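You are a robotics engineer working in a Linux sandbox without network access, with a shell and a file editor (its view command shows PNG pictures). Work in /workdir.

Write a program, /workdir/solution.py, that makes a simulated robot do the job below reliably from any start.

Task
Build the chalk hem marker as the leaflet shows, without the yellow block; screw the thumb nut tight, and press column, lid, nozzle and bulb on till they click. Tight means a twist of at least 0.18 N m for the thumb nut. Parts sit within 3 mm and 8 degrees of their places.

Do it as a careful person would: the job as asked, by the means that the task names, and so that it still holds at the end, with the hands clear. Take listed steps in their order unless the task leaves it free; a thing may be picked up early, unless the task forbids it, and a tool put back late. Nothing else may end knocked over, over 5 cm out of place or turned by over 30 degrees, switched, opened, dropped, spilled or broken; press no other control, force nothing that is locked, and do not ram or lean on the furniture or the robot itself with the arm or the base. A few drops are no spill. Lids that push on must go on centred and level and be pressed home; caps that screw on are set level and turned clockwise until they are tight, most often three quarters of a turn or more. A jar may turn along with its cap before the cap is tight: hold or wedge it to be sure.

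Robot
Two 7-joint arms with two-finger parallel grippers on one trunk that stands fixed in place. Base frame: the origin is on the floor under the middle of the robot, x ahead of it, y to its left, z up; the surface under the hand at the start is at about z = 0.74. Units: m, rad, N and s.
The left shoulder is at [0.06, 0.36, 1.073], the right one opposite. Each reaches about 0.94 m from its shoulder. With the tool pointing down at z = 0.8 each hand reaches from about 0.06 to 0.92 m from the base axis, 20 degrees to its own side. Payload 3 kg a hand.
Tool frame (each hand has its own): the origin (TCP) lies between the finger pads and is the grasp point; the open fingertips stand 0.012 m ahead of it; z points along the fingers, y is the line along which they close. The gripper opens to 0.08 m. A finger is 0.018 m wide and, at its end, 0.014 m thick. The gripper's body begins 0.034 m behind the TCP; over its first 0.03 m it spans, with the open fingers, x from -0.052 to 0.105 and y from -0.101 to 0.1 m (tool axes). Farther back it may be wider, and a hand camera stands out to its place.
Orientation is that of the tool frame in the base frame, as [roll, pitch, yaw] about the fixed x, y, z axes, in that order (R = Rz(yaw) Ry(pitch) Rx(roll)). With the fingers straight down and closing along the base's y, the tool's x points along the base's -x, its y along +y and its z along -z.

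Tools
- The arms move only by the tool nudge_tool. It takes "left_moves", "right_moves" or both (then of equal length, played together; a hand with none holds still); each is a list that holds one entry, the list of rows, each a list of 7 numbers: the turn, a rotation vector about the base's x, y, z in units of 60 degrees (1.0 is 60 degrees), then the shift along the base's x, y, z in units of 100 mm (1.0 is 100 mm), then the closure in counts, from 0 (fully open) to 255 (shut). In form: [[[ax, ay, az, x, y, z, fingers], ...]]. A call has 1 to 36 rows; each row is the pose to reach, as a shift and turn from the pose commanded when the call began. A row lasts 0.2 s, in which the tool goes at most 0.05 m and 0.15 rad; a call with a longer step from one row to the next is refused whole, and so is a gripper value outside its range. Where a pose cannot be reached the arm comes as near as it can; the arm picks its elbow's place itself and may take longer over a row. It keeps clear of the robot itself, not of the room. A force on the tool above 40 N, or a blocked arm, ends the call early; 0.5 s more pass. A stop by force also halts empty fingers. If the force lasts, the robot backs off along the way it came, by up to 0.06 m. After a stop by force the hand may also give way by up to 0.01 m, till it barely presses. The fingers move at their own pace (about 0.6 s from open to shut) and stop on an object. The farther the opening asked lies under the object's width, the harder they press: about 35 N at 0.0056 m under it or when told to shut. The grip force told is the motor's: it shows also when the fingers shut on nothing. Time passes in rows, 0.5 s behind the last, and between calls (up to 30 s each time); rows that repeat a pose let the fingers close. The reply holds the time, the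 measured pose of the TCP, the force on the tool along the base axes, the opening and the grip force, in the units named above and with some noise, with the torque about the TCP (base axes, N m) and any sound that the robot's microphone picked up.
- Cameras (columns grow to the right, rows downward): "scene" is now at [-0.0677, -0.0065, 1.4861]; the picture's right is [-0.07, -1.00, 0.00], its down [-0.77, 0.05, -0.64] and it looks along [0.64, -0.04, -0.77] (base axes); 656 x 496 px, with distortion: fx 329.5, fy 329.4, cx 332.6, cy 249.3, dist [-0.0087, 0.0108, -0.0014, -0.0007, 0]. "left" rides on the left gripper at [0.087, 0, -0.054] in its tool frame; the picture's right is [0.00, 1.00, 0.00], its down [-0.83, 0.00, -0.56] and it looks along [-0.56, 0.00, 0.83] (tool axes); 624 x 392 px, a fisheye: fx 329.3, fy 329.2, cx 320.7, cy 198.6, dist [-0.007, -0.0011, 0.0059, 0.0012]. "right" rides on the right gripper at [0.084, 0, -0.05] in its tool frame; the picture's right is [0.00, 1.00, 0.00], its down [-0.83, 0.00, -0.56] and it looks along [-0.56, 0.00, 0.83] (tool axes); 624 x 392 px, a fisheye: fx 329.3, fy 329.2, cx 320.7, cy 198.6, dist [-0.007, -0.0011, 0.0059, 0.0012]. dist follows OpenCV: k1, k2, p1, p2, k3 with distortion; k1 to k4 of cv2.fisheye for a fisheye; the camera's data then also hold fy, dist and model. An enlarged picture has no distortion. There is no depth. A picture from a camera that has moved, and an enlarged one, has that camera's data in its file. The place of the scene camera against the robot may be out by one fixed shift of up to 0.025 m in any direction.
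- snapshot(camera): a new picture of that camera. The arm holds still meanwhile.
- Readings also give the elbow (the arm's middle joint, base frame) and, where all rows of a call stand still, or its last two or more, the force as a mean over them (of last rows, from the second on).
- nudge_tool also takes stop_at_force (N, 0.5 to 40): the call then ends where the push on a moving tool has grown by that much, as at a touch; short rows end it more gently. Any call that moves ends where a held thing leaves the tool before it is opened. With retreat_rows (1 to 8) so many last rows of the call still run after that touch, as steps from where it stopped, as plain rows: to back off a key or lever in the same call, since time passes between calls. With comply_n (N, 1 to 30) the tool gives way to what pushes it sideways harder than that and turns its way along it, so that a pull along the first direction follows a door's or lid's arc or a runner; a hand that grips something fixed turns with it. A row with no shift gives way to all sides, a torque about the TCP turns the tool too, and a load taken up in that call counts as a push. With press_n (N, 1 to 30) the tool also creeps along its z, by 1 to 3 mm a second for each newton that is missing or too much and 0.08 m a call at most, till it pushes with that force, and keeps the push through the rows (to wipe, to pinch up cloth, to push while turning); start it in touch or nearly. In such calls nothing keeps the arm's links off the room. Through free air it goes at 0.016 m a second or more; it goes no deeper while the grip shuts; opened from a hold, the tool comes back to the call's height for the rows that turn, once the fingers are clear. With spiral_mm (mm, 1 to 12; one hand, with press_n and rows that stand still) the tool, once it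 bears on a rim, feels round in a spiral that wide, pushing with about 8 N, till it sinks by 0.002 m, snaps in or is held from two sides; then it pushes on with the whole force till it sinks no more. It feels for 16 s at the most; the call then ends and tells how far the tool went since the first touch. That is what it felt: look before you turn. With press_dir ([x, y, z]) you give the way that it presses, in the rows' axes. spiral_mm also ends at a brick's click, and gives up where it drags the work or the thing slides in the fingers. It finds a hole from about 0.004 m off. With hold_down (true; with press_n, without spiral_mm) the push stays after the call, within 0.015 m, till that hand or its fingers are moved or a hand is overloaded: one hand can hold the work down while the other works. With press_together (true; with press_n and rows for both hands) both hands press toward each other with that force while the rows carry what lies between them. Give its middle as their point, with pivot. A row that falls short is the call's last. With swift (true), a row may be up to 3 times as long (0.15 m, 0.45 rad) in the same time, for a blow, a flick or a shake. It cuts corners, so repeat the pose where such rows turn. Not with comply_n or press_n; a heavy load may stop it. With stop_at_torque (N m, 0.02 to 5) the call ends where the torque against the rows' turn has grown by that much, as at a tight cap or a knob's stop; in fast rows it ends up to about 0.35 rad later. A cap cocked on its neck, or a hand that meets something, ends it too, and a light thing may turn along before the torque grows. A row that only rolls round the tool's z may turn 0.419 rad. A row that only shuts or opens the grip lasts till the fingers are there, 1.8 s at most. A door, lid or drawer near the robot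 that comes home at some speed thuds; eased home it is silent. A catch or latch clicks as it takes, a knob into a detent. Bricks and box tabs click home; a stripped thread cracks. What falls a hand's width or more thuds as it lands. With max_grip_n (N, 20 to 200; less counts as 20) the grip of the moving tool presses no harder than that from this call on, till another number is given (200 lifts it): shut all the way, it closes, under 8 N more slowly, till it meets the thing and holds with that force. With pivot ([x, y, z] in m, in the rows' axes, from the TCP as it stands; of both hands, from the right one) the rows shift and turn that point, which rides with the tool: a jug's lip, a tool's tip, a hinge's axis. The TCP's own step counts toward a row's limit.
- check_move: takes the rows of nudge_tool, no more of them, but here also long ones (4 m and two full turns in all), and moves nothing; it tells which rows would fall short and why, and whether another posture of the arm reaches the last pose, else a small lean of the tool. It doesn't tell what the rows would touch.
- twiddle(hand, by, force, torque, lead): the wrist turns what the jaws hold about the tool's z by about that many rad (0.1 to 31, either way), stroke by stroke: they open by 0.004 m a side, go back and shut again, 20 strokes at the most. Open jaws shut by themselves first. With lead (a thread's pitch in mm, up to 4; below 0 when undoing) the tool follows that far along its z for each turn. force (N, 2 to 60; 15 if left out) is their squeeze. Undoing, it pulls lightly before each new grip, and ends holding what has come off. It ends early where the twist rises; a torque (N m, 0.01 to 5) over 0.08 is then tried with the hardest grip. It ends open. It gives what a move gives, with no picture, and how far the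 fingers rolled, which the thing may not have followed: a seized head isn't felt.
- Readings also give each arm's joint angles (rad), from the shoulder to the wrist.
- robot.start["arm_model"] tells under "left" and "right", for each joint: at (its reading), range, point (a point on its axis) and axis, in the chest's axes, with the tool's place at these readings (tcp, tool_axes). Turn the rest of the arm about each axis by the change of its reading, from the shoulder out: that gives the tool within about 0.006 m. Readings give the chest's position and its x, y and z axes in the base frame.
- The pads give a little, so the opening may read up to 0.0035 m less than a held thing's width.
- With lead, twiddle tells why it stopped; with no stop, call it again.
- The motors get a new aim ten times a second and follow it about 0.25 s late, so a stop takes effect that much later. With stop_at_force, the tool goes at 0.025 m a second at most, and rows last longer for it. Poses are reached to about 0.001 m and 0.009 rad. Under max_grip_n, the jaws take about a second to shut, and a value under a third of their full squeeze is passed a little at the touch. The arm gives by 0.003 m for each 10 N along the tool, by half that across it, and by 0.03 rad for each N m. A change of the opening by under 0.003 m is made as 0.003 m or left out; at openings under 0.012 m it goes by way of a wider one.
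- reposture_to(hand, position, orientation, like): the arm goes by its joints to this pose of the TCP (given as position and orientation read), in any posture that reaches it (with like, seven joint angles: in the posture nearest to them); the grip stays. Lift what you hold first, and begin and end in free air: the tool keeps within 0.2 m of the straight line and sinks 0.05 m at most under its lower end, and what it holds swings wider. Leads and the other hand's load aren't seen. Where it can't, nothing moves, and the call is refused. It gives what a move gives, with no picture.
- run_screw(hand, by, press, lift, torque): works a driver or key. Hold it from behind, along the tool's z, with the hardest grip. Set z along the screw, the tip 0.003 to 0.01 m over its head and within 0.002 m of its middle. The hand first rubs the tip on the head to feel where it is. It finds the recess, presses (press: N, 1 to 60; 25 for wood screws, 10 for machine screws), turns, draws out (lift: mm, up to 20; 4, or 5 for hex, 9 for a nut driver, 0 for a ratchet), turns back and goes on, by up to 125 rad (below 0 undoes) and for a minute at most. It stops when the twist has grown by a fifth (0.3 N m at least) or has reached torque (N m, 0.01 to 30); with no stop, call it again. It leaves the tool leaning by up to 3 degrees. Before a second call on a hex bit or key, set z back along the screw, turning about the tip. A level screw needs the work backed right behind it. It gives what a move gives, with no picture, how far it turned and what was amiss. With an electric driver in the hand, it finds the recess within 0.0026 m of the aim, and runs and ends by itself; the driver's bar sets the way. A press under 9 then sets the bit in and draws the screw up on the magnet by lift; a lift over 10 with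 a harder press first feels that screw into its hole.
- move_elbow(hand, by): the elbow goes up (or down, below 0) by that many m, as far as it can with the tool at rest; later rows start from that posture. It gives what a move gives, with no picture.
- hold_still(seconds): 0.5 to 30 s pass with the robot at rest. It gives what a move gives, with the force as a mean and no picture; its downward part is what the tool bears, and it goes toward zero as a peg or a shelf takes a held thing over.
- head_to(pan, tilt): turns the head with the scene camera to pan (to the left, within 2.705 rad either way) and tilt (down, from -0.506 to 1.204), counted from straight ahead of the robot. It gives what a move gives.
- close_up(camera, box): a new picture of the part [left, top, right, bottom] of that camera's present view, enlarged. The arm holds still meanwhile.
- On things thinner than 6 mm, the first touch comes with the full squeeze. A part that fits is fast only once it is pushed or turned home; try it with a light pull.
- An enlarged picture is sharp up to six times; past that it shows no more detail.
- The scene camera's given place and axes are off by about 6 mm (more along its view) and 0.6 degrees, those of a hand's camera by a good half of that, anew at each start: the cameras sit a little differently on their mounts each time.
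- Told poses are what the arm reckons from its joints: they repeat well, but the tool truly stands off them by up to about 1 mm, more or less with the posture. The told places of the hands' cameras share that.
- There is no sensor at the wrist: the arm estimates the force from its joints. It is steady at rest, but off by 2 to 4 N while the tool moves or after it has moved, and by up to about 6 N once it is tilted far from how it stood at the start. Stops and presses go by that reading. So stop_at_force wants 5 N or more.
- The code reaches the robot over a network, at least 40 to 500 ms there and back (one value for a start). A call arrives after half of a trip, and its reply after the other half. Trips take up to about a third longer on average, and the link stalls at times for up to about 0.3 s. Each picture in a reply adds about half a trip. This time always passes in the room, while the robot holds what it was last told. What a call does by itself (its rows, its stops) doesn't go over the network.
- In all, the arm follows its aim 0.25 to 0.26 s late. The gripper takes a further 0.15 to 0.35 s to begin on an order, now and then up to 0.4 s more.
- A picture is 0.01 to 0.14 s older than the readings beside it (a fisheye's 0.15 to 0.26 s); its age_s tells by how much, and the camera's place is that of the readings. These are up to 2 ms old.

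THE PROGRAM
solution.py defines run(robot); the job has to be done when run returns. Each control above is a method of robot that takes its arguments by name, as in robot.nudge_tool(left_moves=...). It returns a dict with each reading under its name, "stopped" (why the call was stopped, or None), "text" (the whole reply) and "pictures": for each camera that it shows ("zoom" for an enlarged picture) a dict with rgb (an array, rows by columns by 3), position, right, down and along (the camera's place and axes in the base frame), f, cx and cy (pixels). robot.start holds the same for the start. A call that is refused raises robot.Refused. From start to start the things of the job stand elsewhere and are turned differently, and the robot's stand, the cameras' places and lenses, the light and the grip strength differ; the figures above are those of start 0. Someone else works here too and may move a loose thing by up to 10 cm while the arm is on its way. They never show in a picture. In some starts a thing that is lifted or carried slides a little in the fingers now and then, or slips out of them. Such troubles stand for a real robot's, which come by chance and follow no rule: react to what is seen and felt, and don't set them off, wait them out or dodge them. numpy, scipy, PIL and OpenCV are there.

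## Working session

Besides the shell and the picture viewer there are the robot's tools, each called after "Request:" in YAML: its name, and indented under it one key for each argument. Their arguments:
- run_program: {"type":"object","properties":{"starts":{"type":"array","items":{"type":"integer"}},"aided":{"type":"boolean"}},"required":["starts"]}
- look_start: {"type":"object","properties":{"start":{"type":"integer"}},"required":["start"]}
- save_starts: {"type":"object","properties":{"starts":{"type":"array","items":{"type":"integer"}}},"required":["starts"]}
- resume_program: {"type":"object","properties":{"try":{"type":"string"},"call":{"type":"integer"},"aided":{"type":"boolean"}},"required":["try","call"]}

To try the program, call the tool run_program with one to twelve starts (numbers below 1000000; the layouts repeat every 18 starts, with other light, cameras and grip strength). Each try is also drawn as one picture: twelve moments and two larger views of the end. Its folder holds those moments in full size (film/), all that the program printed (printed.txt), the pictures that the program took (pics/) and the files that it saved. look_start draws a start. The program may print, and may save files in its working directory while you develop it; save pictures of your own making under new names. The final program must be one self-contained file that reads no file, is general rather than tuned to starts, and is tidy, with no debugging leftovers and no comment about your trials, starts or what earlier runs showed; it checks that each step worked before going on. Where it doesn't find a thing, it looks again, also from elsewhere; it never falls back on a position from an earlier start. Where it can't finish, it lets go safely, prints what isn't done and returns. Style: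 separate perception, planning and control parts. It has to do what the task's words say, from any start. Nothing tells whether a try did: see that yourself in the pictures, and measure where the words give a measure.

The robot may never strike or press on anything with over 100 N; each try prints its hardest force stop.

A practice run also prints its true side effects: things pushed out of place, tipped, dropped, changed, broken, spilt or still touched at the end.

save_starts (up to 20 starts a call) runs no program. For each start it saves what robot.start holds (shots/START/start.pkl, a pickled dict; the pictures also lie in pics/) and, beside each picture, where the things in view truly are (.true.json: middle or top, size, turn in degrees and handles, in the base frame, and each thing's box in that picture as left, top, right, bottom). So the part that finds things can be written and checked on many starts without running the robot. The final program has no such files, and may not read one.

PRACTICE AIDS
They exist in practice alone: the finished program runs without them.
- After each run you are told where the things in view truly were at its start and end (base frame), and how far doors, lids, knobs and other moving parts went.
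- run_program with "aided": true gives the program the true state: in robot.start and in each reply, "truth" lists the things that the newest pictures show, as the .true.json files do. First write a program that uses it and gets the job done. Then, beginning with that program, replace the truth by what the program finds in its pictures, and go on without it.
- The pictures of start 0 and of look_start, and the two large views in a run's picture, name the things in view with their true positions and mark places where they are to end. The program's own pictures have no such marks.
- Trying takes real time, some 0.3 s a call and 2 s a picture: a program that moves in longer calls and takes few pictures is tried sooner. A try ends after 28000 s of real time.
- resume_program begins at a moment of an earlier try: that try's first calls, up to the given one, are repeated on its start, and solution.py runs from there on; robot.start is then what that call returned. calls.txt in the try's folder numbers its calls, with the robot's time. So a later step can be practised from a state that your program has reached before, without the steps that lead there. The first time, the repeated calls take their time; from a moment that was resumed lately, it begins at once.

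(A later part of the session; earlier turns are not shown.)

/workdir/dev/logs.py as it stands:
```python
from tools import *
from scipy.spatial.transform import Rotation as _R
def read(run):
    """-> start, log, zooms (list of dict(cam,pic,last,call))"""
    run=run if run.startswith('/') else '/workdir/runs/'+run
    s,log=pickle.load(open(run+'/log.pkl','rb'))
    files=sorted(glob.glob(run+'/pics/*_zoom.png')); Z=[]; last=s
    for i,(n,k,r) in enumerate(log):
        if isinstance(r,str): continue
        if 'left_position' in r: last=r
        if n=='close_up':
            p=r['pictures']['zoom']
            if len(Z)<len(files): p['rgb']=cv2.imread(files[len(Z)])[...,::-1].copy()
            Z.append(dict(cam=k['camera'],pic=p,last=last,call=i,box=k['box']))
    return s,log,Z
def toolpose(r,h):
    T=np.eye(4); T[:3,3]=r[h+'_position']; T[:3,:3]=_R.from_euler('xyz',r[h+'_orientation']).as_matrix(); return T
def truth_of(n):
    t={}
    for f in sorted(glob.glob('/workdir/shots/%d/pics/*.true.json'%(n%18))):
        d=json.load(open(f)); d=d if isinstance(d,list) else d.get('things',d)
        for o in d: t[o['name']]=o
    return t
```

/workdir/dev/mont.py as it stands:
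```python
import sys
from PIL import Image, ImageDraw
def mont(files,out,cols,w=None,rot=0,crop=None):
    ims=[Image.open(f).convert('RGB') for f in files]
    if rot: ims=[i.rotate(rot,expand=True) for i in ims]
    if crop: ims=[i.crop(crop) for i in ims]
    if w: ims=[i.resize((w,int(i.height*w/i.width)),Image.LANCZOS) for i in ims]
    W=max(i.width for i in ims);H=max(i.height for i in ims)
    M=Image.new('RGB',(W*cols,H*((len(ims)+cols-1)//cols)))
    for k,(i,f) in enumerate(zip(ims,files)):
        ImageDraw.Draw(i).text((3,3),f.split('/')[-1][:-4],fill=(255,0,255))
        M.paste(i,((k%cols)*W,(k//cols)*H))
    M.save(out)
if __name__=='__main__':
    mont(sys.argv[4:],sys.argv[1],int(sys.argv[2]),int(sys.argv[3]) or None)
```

```bash
cd /workdir && ls; ls runs | tail -20; for s in 7 12 0 17; do echo "--- $s"; sed -n '/===== bulb/,$p' runs/016_start$s/notes.txt | cut -c1-200 | head -30; done
```

```text
build.sh
dev
pics
resume.py
runs
shots
solution.py
src
src_v1
start0
010_start4
011_start1
011_start12
011_start16
011_start4
012_start12
013_start1
013_start12
014_start1
015_start1
016_start0
016_start12
016_start13
016_start16
016_start17
016_start3
016_start7
016_start9
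017_start12
018_start12
--- 7
[335] ===== bulb t=747
[341] study bulb [[(0.98, 78), (0.94, 79)], [(0.98, 78), (0.93, 78)]] d1.2 0.1 0.2 r0.1 -0.4 0.3
[341] plan bulb left True 2.7 slant 19 60 tcp [ 5.  -3.3 42.6]
[343] inspect bulb (0.86, array([-0.9, -0.5, -0.3]), 78.0)
[345] grasp bulb True 0.056 0.1 d4.2 -4.6 12.1 r-0.8 -0.7 -0.0
[347] TROUBLE the fingers did not close on the bulb
[355] refresh 0.79 {'yellow block': (0.95, 3), 'bulb': (0.91, 3)} missing []
[358] on guide 0.01 d0.5 0.8 0.4 r-0.0 0.2 -0.0
[362] study bulb [[(0.98, 78), (0.91, 78)], [(0.98, 78), (0.92, 79)]] d1.3 0.3 0.2 r1.1 -0.1 -0.0
[362] plan bulb left True 2.7 slant 19 60 tcp [ 5.   3.3 42.6]
[364] inspect bulb (0.86, array([-0.6, -0. , -0.7]), 78.0)
[366] grasp bulb True 0.056 0.0 d4.3 -3.5 10.6 r-0.9 -0.5 0.2
[368] TROUBLE the fingers did not close on the bulb
[376] refresh 0.8 {'yellow block': (0.95, 3), 'bulb': (0.92, 3)} missing []
[379] on guide 0.01 d0.4 -0.6 8.3 r0.0 -0.5 -0.0
[383] study bulb [[(0.98, 78), (0.92, 79)], [(0.98, 78), (0.92, 78)]] d1.7 0.2 0.3 r0.1 -0.3 0.2
[383] plan bulb left True 2.8 slant 19 60 tcp [-5.   2.5 40.8]
[385] inspect bulb (0.85, array([ 0.8, -0.5,  0.3]), 77.6)
[388] grasp bulb False 0.0258 40.2 d0.8 -0.8 3.4 r-0.3 -0.3 0.1
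[391] held bulb 0.92 d1.1 -5.0 1.1 r4.6 -2.0 -6.9
[392] guide carriage 0.43 67 d2.1 -6.5 0.0 r-0.0 -0.0 -0.6
[395] down True d-0.2 -0.3 8.3 r0.1 0.1 0.3 [-1.6, -1.9, 0.1] None
[396] feel d0.6 3.1 -0.4 r0.3 0.4 0.9 {'stopped': 'stopped in row 3 (left hand): it sank and bears again, or is held from two sides; the commanded pose is now the measured one', 'the left tool went si
[397] press 22 d-0.4 0.2 -1.1 r0.2 -0.2 0.2 [-1.7, -1.6, -0.5] snap
[400] seated bulb 0.94 0.93 336 d0.2 3.9 -1.9 r-0.2 0.1 -0.0
--- 12
[318] ===== bulb t=718
[322] study bulb [[(0.97, 78), (0.96, 78)], [(0.97, 78), (0.97, 78)]] d-1.0 -0.3 0.1 r0.7 -2.0 0.4
[322] plan bulb right True 1.7 slant 33 45 tcp [ 2.1  0.  45.1]
[324] inspect bulb (0.98, array([ 0. ,  0.1, -0.2]), 77.8)
[327] grasp bulb False 0.0287 29.4 d0.0 -0.6 0.5 r0.1 -0.2 0.0
[330] held bulb 0.31 d6.0 -0.6 7.2 r0.6 15.6 0.1
[330] TROUBLE the bulb does not show between the fingers
[332] held bulb 0.3 d6.0 -0.3 7.3 r-0.4 15.7 0.7
[334] set down True d0.0 -0.5 0.2 r-0.0 -0.0 0.0
[344] refresh 0.93 {'yellow block': (0.96, 2), 'bulb': (0.93, 4)} missing []
[346] on guide 0.01 d-0.1 0.4 12.1 r0.4 0.0 0.0
[351] study bulb [[(0.96, 78), (0.97, 78)], [(0.97, 79), (0.96, 78)]] d0.9 0.0 -0.6 r-0.9 1.9 -0.5
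[351] plan bulb right True 1.5 slant 33 45 tcp [ 2.1  0.  45.1]
[353] inspect bulb (0.99, array([-0.1,  0.3, -0.1]), 78.1)
[356] grasp bulb False 0.0283 29.9 d-0.2 0.1 -0.6 r0.3 -0.0 -0.1
[359] held bulb 0.29 d5.5 0.3 6.8 r-0.9 15.1 0.5
[359] TROUBLE the bulb does not show between the fingers
[361] held bulb 0.29 d5.5 0.8 6.8 r-2.0 15.2 0.9
[363] set down True d-0.3 0.8 0.0 r-0.1 -0.1 0.0
[373] refresh 0.93 {'yellow block': (0.95, 2), 'bulb': (0.93, 4)} missing []
[375] on guide 0.01 d0.8 -0.6 12.0 r-1.0 -1.0 0.0
[380] study bulb [[(0.96, 79), (0.98, 78)], [(0.96, 79), (0.98, 78)]] d0.7 -0.1 -0.5 r-1.1 3.7 -0.8
[380] plan bulb right True 1.7 slant 33 45 tcp [ 2.1  0.  45.1]
[382] inspect bulb (0.99, array([-0. ,  0. , -0.2]), 78.2)
[385] grasp bulb False 0.0284 31.0 d0.2 -0.6 -0.3 r0.3 0.3 -0.1
[388] held bulb 0.3 d5.6 -0.3 6.9 r1.1 15.1 -0.9
[388] TROUBLE the bulb does not show between the fingers
[390] held bulb 0.29 d5.6 0.1 6.9 r0.5 15.2 -1.1
[392] set down True d0.8 -0.9 -0.0 r0.5 0.1 -0.3
[402] refresh 0.93 {'yellow block': (0.95, 2), 'bulb': (0.93, 4)} missing []
--- 0
[324] ===== bulb t=690
[328] study bulb [[(0.98, 78), (0.97, 78)], [(0.97, 78), (0.97, 78)]] d0.2 0.1 -0.0 r-0.2 -0.3 0.2
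[328] plan bulb right True 1.4 slant 23 56 tcp [ 5.   0.  42.4]
[330] inspect bulb (0.97, array([ 0.1,  0.4, -0.1]), 81.0)
[333] grasp bulb False 0.0276 32.6 d0.3 0.6 -0.4 r0.2 -0.0 0.3
[336] held bulb 0.28 d6.0 0.4 7.4 r-0.6 15.2 -0.1
[336] TROUBLE the bulb does not show between the fingers
[338] held bulb 0.3 d5.9 0.9 7.3 r-1.2 14.8 -0.4
[340] set down True d0.3 0.2 0.4 r0.1 0.1 0.1
[350] refresh 0.95 {'bulb': (0.94, 5), 'yellow block': (0.93, 0)} missing []
[352] on guide 0.01 d-0.5 0.3 11.4 r-0.2 -0.2 -0.0
[357] study bulb [[(0.95, 78), (0.95, 78)], [(0.95, 78), (0.96, 78)]] d0.4 -0.1 0.2 r-0.0 -2.3 0.3
[357] plan bulb right True 1.4 slant 23 56 tcp [ 2.5  0.  40.7]
[359] inspect bulb (0.98, array([ 0.4,  0.1, -0.1]), 78.2)
[362] grasp bulb False 0.0277 35.1 d0.1 -0.0 0.1 r0.0 -0.1 0.2
[365] held bulb 0.28 d5.5 -0.0 7.0 r-0.5 14.8 0.3
[365] TROUBLE the bulb does not show between the fingers
[367] held bulb 0.33 d3.4 -0.3 8.1 r0.4 14.1 0.3
[369] set down True d0.3 0.1 -0.3 r0.2 0.0 0.1
[379] refresh 0.94 {'bulb': (0.94, 4), 'yellow block': (0.93, 0)} missing []
[381] on guide 0.01 d-0.9 -0.4 8.3 r-0.7 1.3 -0.0
[386] study bulb [[(0.96, 78), (0.95, 78)], [(0.95, 78), (0.98, 78)]] d0.8 0.4 -0.2 r-0.0 -2.1 0.1
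[386] plan bulb right True 1.3 slant 34 45 tcp [ 2.1  0.  43.1]
[388] inspect bulb (0.82, array([ 0.2,  0.2, -0.1]), 76.7)
[391] grasp bulb False 0.0287 27.5 d-0.1 0.4 -0.7 r-0.1 -0.1 -0.0
[394] held bulb 0.3 d6.6 -0.0 7.6 r0.4 17.5 -0.3
[394] TROUBLE the bulb does not show between the fingers
[396] held bulb 0.34 d-5.0 1.1 -7.5 r1.0 -13.4 -2.4
[398] set down True d0.1 0.1 -0.5 r0.0 0.1 0.1
[408] refresh 0.95 {'bulb': (0.94, 3), 'yellow block': (0.93, 0)} missing []
--- 17
[354] ===== bulb t=792
[358] study bulb [[(0.95, 78), (0.88, 78)], [(0.94, 78), (0.89, 78)]] d-0.2 0.0 -0.0 r2.0 1.8 0.1
[358] plan bulb left True 2.0 slant 22 56 tcp [ 5.   0.  34.4]
[362] inspect bulb (0.95, array([-0.6,  0.4,  0.7]), 78.2)
[365] grasp bulb False 0.0284 28.1 d0.2 0.2 0.2 r-0.1 0.0 0.1
[368] held bulb 0.29 d-5.0 0.0 4.8 r-1.2 -0.5 0.5
[368] TROUBLE the bulb does not show between the fingers
[370] held bulb 0.28 d2.9 0.2 11.0 r0.4 15.0 -0.7
[372] set down True d0.1 -0.3 0.1 r-0.1 0.1 -0.0
[383] refresh 0.96 {'bulb': (0.96, 4), 'yellow block': (0.95, 2)} missing []
[385] on guide 0.0 d-0.5 0.2 -0.1 r-0.1 -0.2 0.0
[389] study bulb [[(0.88, 78), (0.95, 79)], [(0.88, 78), (0.95, 79)]] d0.2 -0.5 0.6 r0.1 0.6 1.2
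[389] plan bulb left True 2.0 slant 23 56 tcp [ 7.5  0.  36. ]
[393] inspect bulb (0.94, array([-0.6,  0.5,  0.3]), 78.5)
[396] grasp bulb False 0.0282 30.3 d-0.1 -0.0 0.1 r-0.1 -0.1 -0.0
[399] held bulb 0.25 d-4.6 -0.6 -7.4 r-1.0 -13.6 1.3
[399] TROUBLE the bulb does not show between the fingers
[401] held bulb 0.25 d-4.8 0.3 4.4 r0.2 -0.5 -0.5
[403] set down True d0.2 -0.3 0.1 r0.1 0.1 0.1
[414] refresh 0.97 {'yellow block': (0.96, 2), 'bulb': (0.95, 3)} missing []
[416] on guide 0.0 d-0.4 0.3 -0.1 r-0.1 -0.2 -0.0
[420] study bulb [[(0.87, 79), (0.95, 79)], [(0.87, 79), (0.95, 79)]] d0.4 -0.0 0.5 r-0.2 -0.0 0.9
[420] plan bulb left True 1.9 slant 23 56 tcp [ 5.   0.  34.4]
[424] inspect bulb (0.94, array([-0.4,  0.8,  0.3]), 79.0)
[427] grasp bulb False 0.0282 29.8 d0.2 0.3 -0.2 r-0.2 0.0 0.0
[430] held bulb 0.23 d-10.5 -1.1 -3.2 r1.6 -14.7 1.6
[430] TROUBLE the bulb does not show between the fingers
[432] held bulb 0.29 d-10.7 -0.3 -4.3 r1.2 -16.4 0.6
[434] set down True d0.0 -0.5 -0.2 r0.1 -0.0 -0.1
[445] refresh 0.97 {'bulb': (0.96, 6), 'yellow block': (0.96, 2)} missing []
```

```bash
cd /workdir && cat dev/t8.py dev/t15.py dev/t10.py; cat dev/lg.py; cat dev/resume.py resume.py 2>/dev/null | head -60
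```

```text
from logs import *
S=load(60)
from _sol import *
from multiprocessing import Pool
W=pickle.load(open('worlds.pkl','rb'))
import os
ONLY=os.environ.get('ONLY')
def job(n):
    st=pickle.load(open('/workdir/shots/%d/start.pkl'%n,'rb'))
    models={h:ArmModel(st['arm_model'][h],np.array(st['chest position'])) for h in HANDS}
    w=World(W[n][0]); w.poses.update(W[n][1]); line='%2d'%n; hand=None; T0=time.time()
    for step in STEPS:
        if ONLY and step.name not in ONLY: w.poses[step.name]=seat_of(step,w); w.built.append(step.name); continue
        for k in range(4):
            t0=time.time(); t=plan_transfer(models,w,step.name,hand)
            if t is None: line+=' [%s NONE]'%step.name; break
            hand=t.hand; put=t.goal@t.grip.tool
            sl=lambda T:angle_between(T[:3,2],-Z)/DEG
            line+=' %s%s:%s%.0f/%.0f'%(step.name[:3],'' if t.final else '*',hand[0].upper(),sl(t.pick),sl(put))+('c%.1f'%t.cost if t.cost>2.5 else '')
            if time.time()-t0>4: line+='(%.0fs)'%(time.time()-t0)
            if t.final: break
            g=t.goal
            w.poses[step.name]=w.rested(SHAPES[step.name],level(g)) if g[2,2]>.8 else g
        w.poses[step.name]=seat_of(step,w)
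    print(line,'%.0fs'%(time.time()-T0),flush=True)
if __name__=='__main__':
    Pool(2).map(job,[int(a) for a in sys.argv[1:]] or range(18),1)
from logs import *
S=load(60)
from _sol import *
np.set_printoptions(linewidth=200,legacy='1.25',suppress=True)
W=pickle.load(open('worlds.pkl','rb'))
def setup(n,name):
    st=pickle.load(open('/workdir/shots/%d/start.pkl'%n,'rb'))
    models={h:ArmModel(st['arm_model'][h],np.array(st['chest position'])) for h in HANDS}
    w=World(W[n][0]); w.poses.update(W[n][1])
    for step in STEPS:
        if step.name==name: break
        w.poses[step.name]=seat_of(step,w); w.built.append(step.name)
    return models,w
if __name__=='__main__':
  for a in sys.argv[1:]:
    n,name=a.split(':'); n=int(n); name=[k for k in STEP_OF if k.startswith(name)][0]
    models,w=setup(n,name); pose=w.poses[name]
    print('==',n,name,'mid',w.middle(name).round(3),'in board',carry(inverse(w.board),w.middle(name)).round(3),'z',pose[:3,2].round(2),'y',pose[:3,1].round(2),'low',(carry(pose,SHAPES[name].corners)[:,2]).min().round(4),'base',w.middle('base').round(2))
    own=carry(pose,SHAPES[name].points)
    print('  near',{o:round(cKDTree(carry(w.poses[o],SHAPES[o].points)).query(own)[0].min()*1e3) for o in w.poses if o!=name and cKDTree(carry(w.poses[o],SHAPES[o].points)).query(own)[0].min()<0.06})
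    pick=pick_end(models,w,name,pose); seat=seat_end(models,w,name)
    for h in HANDS:
        fin=[g for g in range(len(pick.grips)) if np.isfinite(pick.bounds[h][g].min())]
        ok=[g for g in fin if pick.best(h,g,20)]
        oks=[g for g in range(len(pick.grips)) if np.isfinite(seat.bounds[h][g].min()) and seat.best(h,g,20)]
        lean=lambda g:round(angle_between(pick.grips[g].tool[:3,2],-Z)/DEG)
        print('  ',h,'bounds ok',len(fin),'of',len(pick.grips),'pick ok',len(ok),sorted({lean(g) for g in ok}),'seat ok',sorted({lean(g) for g in oks}),'both',len(set(ok)&set(oks)))
        if fin and not ok:
            ob=Obstacles(w,[name]); R=[]
            for g in fin:
                for k in np.flatnonzero(np.isfinite(pick.bounds[h][g])):
                    T=pick.tools[g,k]; R.append((*np.min([ob.room(backed(T,d),pick.grips[g].width+0.006)[:2] for d in (0,.015,.035,.055)],0),ob.limb_room(models[h],models[h].posture(T)[0]),lean(g)))
            R=np.array(R); R[:,:3]*=1e3; print('     best',R[np.argsort(-np.min(R[:,:3]-(1.2,1.5,15),1))[:3]].round(1).tolist())
from logs import *
S=load(60)
from _sol import *
from multiprocessing import Pool
W=pickle.load(open('worlds.pkl','rb'))
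def job(n):
    st=pickle.load(open('/workdir/shots/%d/start.pkl'%n,'rb'))
    models={h:ArmModel(st['arm_model'][h],np.array(st['chest position'])) for h in HANDS}
    w=World(W[n][0]); w.poses.update(W[n][1]); line='%2d'%n; hand=None; T0=time.time()
    for step in STEPS:
        for k in range(4):
            t=plan_transfer(models,w,step.name,hand)
            if t is None: line+=' [%s NONE]'%step.name; break
            hand=t.hand; m=models[hand]
            park=frame((0.64, np.sign(m.shoulder[1]) * 0.46, 1.03), DOWN)
            t0=time.time()
            a=plan_route(m,m.solve(park)[0][0],park,backed(t.pick,BACK_OFF),Obstacles(w),t.opening)
            pose=w.poses.pop(step.name); hold=inverse(t.grip.tool); cargo=(SHAPES[step.name],hold)
            s0=shifted(t.pick,0.012*Z)
            g=shifted(t.goal,((step.entry-step.drop)*MM+HOVER if t.final else 0.02)*Z)@t.grip.tool
            b=plan_route(m,m.solve(s0)[0][0],s0,g,Obstacles(w),t.grip.width,cargo)
            hs=[carry(r@hold,SHAPES[step.name].corners)[:,2].min()-.749 for r in b] if b else [0]
            ok=all(np.linalg.norm(p[:3,3]-q[:3,3])<.0499 and np.linalg.norm(turn_vector(p[:3,:3]@q[:3,:3].T))<.149 for rows,s in((a,park),(b,s0)) if rows for p,q in zip([s]+rows,rows))
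            line+=' %s:%s/%s,h%.0f/%.0f%s'%(step.name[:3],a and len(a),b and len(b),np.mean(hs)*1e3,max(hs)*1e3,'' if ok else ' BADSTEP')+('(%.0fs)'%(time.time()-t0) if time.time()-t0>2 else '')
            if t.final: break
            g=t.goal
            w.poses[step.name]=w.rested(SHAPES[step.name],level(g)) if g[2,2]>.8 else g
        w.poses[step.name]=seat_of(step,w); w.built.append(step.name)
    print(line,'%.0fs'%(time.time()-T0),flush=True)
if __name__=='__main__':
    Pool(2).map(job,[int(a) for a in sys.argv[1:]] or range(18),1)
from logs import *
s,log=pickle.load(open(glob.glob('/workdir/runs/%s/log.pkl'%sys.argv[1])[0],'rb'))
a,b=(int(x) for x in sys.argv[2:4]) if len(sys.argv)>2 else (0,9999)
for i,(n,k,r) in enumerate(log,1):
    if not a<=i<=b or n=='close_up': continue
    if isinstance(r,str): print(i,n,'REFUSED',r); continue
    h=k.get('hand') or ('left' if 'left_moves' in k else 'right')
    ex={x:v for x,v in r.items() if not x.startswith(('left_','right_','chest','head','pictures','text','clock','truth','stopped in','right joints','left joints')) and v is not None}
    print(i,n[:5],h[0],len(k.get(h+'_moves',[[]])[0]),{x:v for x,v in k.items() if 'moves' not in x and x!='hand'} or '','t%.1f'%r['clock'],r[h+'_position'],'F',r[h+'_wrist_force'],'M',r[h+'_ft_torque'],'gap',r[h+'_finger_gap'],r[h+'_finger_force'],np.round(r[h+'_joint angles'],1) if len(sys.argv)>4 else '',ex or '')
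"""python3 resume.py RUN PART -> dev solution.py that goes on from that checkpoint; prints the call to resume at."""
import sys,pickle,base64,zlib,subprocess,glob,numpy as np
run,part=sys.argv[1:3]
st=pickle.load(open(glob.glob('/workdir/runs/%s/cp_%s.pkl'%(run,part))[0],'rb'))
s=dict(st['start']); s.pop('truth',None); s['pictures']={c:dict(p,rgb=p['rgb'].shape) for c,p in s['pictures'].items()}; st['start']=s
st['readings'].pop('truth',None)
blob=base64.b64encode(zlib.compress(pickle.dumps(st))).decode()
open('/workdir/dev/_resume.py','w').write('_CP=%r\n'%blob+'''
def _resumed(rec):
    import base64,zlib
    st=_pickle.loads(zlib.decompress(base64.b64decode(_CP))); now=rec.start
    for p in st['start']['pictures'].values(): p['rgb']=np.zeros(p['rgb'],np.uint8)
    rec.start=st['start']; rec.base=st['call']
    job=Job(rec); r=job.rig; r.link.readings=now if 'left_position' in now else st['readings']
    r.world.board=st['board']; r.world.poses=st['poses']; r.world.built=st['built']; r.world.doubtful=st.get('doubtful',set()); r.scene.mount,r.scene.grey=st['scene']
    for h,a in r.arms.items(): a.camera.mount,a.camera.grey,a.aim,a.opening=st['arms'][h]
    job.lookout.survey=lambda:None
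    _RESUME_HOOK(job,st)
    global Job_
    real=Job
    globals()['Job']=lambda robot:job
    try: _run0(rec)
    finally: globals()['Job']=real
_run0=_run; _run=_resumed
''')
subprocess.run(['/workdir/build.sh','dev/tail.py','dev/_resume.py']+sys.argv[3:]); print('call',st['call'])
```

```bash
cd /workdir/dev && export OMP_NUM_THREADS=1 OPENBLAS_NUM_THREADS=1 && python3 lg.py 016_start7 341 347 j | cut -c1-520; ls ../runs/016_start7/ | tail -32 | tr '\n' ' '
```

```text
342 nudge l 27  t789.0 [0.7182, 0.0942, 0.8265] F [0.5, -1.0, 0.9] M [0.09, -0.05, 0.24] gap 0.056 0.1 [ 1.   0.9 -0.6  1.7  0.4  0.5  1.1] 
344 nudge l 1  t790.7 [0.7211, 0.0959, 0.8165] F [0.8, -1.0, 0.6] M [-0.05, -0.17, 0.27] gap 0.056 0.0 [ 1.   0.9 -0.6  1.7  0.4  0.5  1.1] 
345 nudge l 13 {'stop_at_force': 8} t794.0 [0.7375, 0.0984, 0.7859] F [-0.8, -0.6, -1.2] M [-0.01, -0.18, 0.21] gap 0.056 0.1 [ 0.9  1.  -0.6  1.6  0.4  0.5  1. ] {'stopped': 'stopped in row 13 (left hand): the arm was blocked (forearm on something outside); the commanded pose is now the measured one', 'the left forearm leant on something, up to 46 N': '', 'hardest press of base, trunk or arm so far': '46 N', 'stops so far': 1}
346 nudge l 2 {'max_grip_n': 200} t795.1 [0.7377, 0.0983, 0.7859] F [-0.8, -0.6, -1.0] M [-0.01, -0.18, 0.21] gap 0.056 0.1 [ 0.9  1.  -0.6  1.6  0.4  0.5  1. ] {'the left forearm leant on something, up to 8 N': '', 'hardest press of base, trunk or arm so far': '46 N', 'stops so far': 1}
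347 nudge l 8  t797.4 [0.7212, 0.0915, 0.8365] F [0.9, -0.1, -1.3] M [0.0, -0.12, 0.23] gap 0.056 0.0 [ 1.   0.9 -0.6  1.7  0.4  0.5  1.1] {'the left forearm leant on something, up to 7 N': '', 'hardest press of base, trunk or arm so far': '46 N', 'stops so far': 1}
d306_53.jpg d307_54.jpg d315_55.jpg d319_56.jpg d319_57.jpg d321_58.jpg d327_59.jpg d328_60.jpg d335_61.jpg d341_62.jpg d341_63.jpg d343_64.jpg d355_65.jpg d358_66.jpg d362_67.jpg d362_68.jpg d364_69.jpg d376_70.jpg d379_71.jpg d383_72.jpg d383_73.jpg d385_74.jpg d391_75.jpg d392_76.jpg d400_77.jpg film film.png log.pkl notes.txt pics printed.txt solution.py # Notes (hem marker)
```

```bash
cd /workdir && python3 dev/mont.py /tmp/m.png 4 400 runs/016_start12/d330_* runs/016_start0/d336_* runs/016_start17/d368_* runs/016_start7/d391_* && cat dev/replay.py dev/logs.py
```

```text
"""replay(run, upto=None, current=True) -> (module, exception): runs a try's solution (or the current one) on its logged replies."""
from logs import *
import types,traceback,os
class Done(BaseException): pass
class Robot:
    class Refused(Exception): pass
    def __init__(s,run,upto=None):
        s.start,s.log,Z=read(run); s.i=0; s.upto=upto or len(s.log)
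    def __getattr__(s,name):
        def f(**k):
            if s.i>=s.upto: raise Done()
            n,kk,r=s.log[s.i]; s.i+=1
            if n!=name: print('diverged at',s.i,n,name); raise Done()
            if isinstance(r,str): raise s.Refused(r)
            return r
        return f
def replay(run,upto=None,current=False,hook=None):
    path='/workdir/solution.py' if current else '/workdir/runs/%s/solution.py'%run
    src=open(path).read().split('# ---- development only ----')[0]
    m=types.ModuleType('sol'); sys.modules['sol']=m; exec(compile(src,path,'exec'),m.__dict__)
    r=Robot(run,upto); m.REC=r
    for k in 'NOTE DRAW DELTA EXTRA SOUND'.split(): setattr(m,k,lambda *a:None)
    if hook: hook(m)
    try: m.Job(r).build() if hasattr(m,'Job') else m.run(r)
    except BaseException as e:
        fr={}; tb=e.__traceback__
        while tb: fr[tb.tb_frame.f_code.co_name]=tb.tb_frame.f_locals; tb=tb.tb_next
        if not isinstance(e,Done): print('EXC',repr(e))
        return m,fr
    return m,None
from tools import *
from scipy.spatial.transform import Rotation as _R
def read(run):
    """-> start, log, zooms (list of dict(cam,pic,last,call))"""
    run=run if run.startswith('/') else '/workdir/runs/'+run
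    s,log=pickle.load(open(run+'/log.pkl','rb'))
    files=sorted(glob.glob(run+'/pics/*_zoom.png')); Z=[]; last=s
    for i,(n,k,r) in enumerate(log):
        if isinstance(r,str): continue
        if 'left_position' in r: last=r
        if n=='close_up':
            p=r['pictures']['zoom']
            if len(Z)<len(files): p['rgb']=cv2.imread(files[len(Z)])[...,::-1].copy()
            Z.append(dict(cam=k['camera'],pic=p,last=last,call=i,box=k['box']))
    return s,log,Z
def toolpose(r,h):
    T=np.eye(4); T[:3,3]=r[h+'_position']; T[:3,:3]=_R.from_euler('xyz',r[h+'_orientation']).as_matrix(); return T
def truth_of(n):
    t={}
    for f in sorted(glob.glob('/workdir/shots/%d/pics/*.true.json'%(n%18))):
        d=json.load(open(f)); d=d if isinstance(d,list) else d.get('things',d)
        for o in d: t[o['name']]=o
    return t
```

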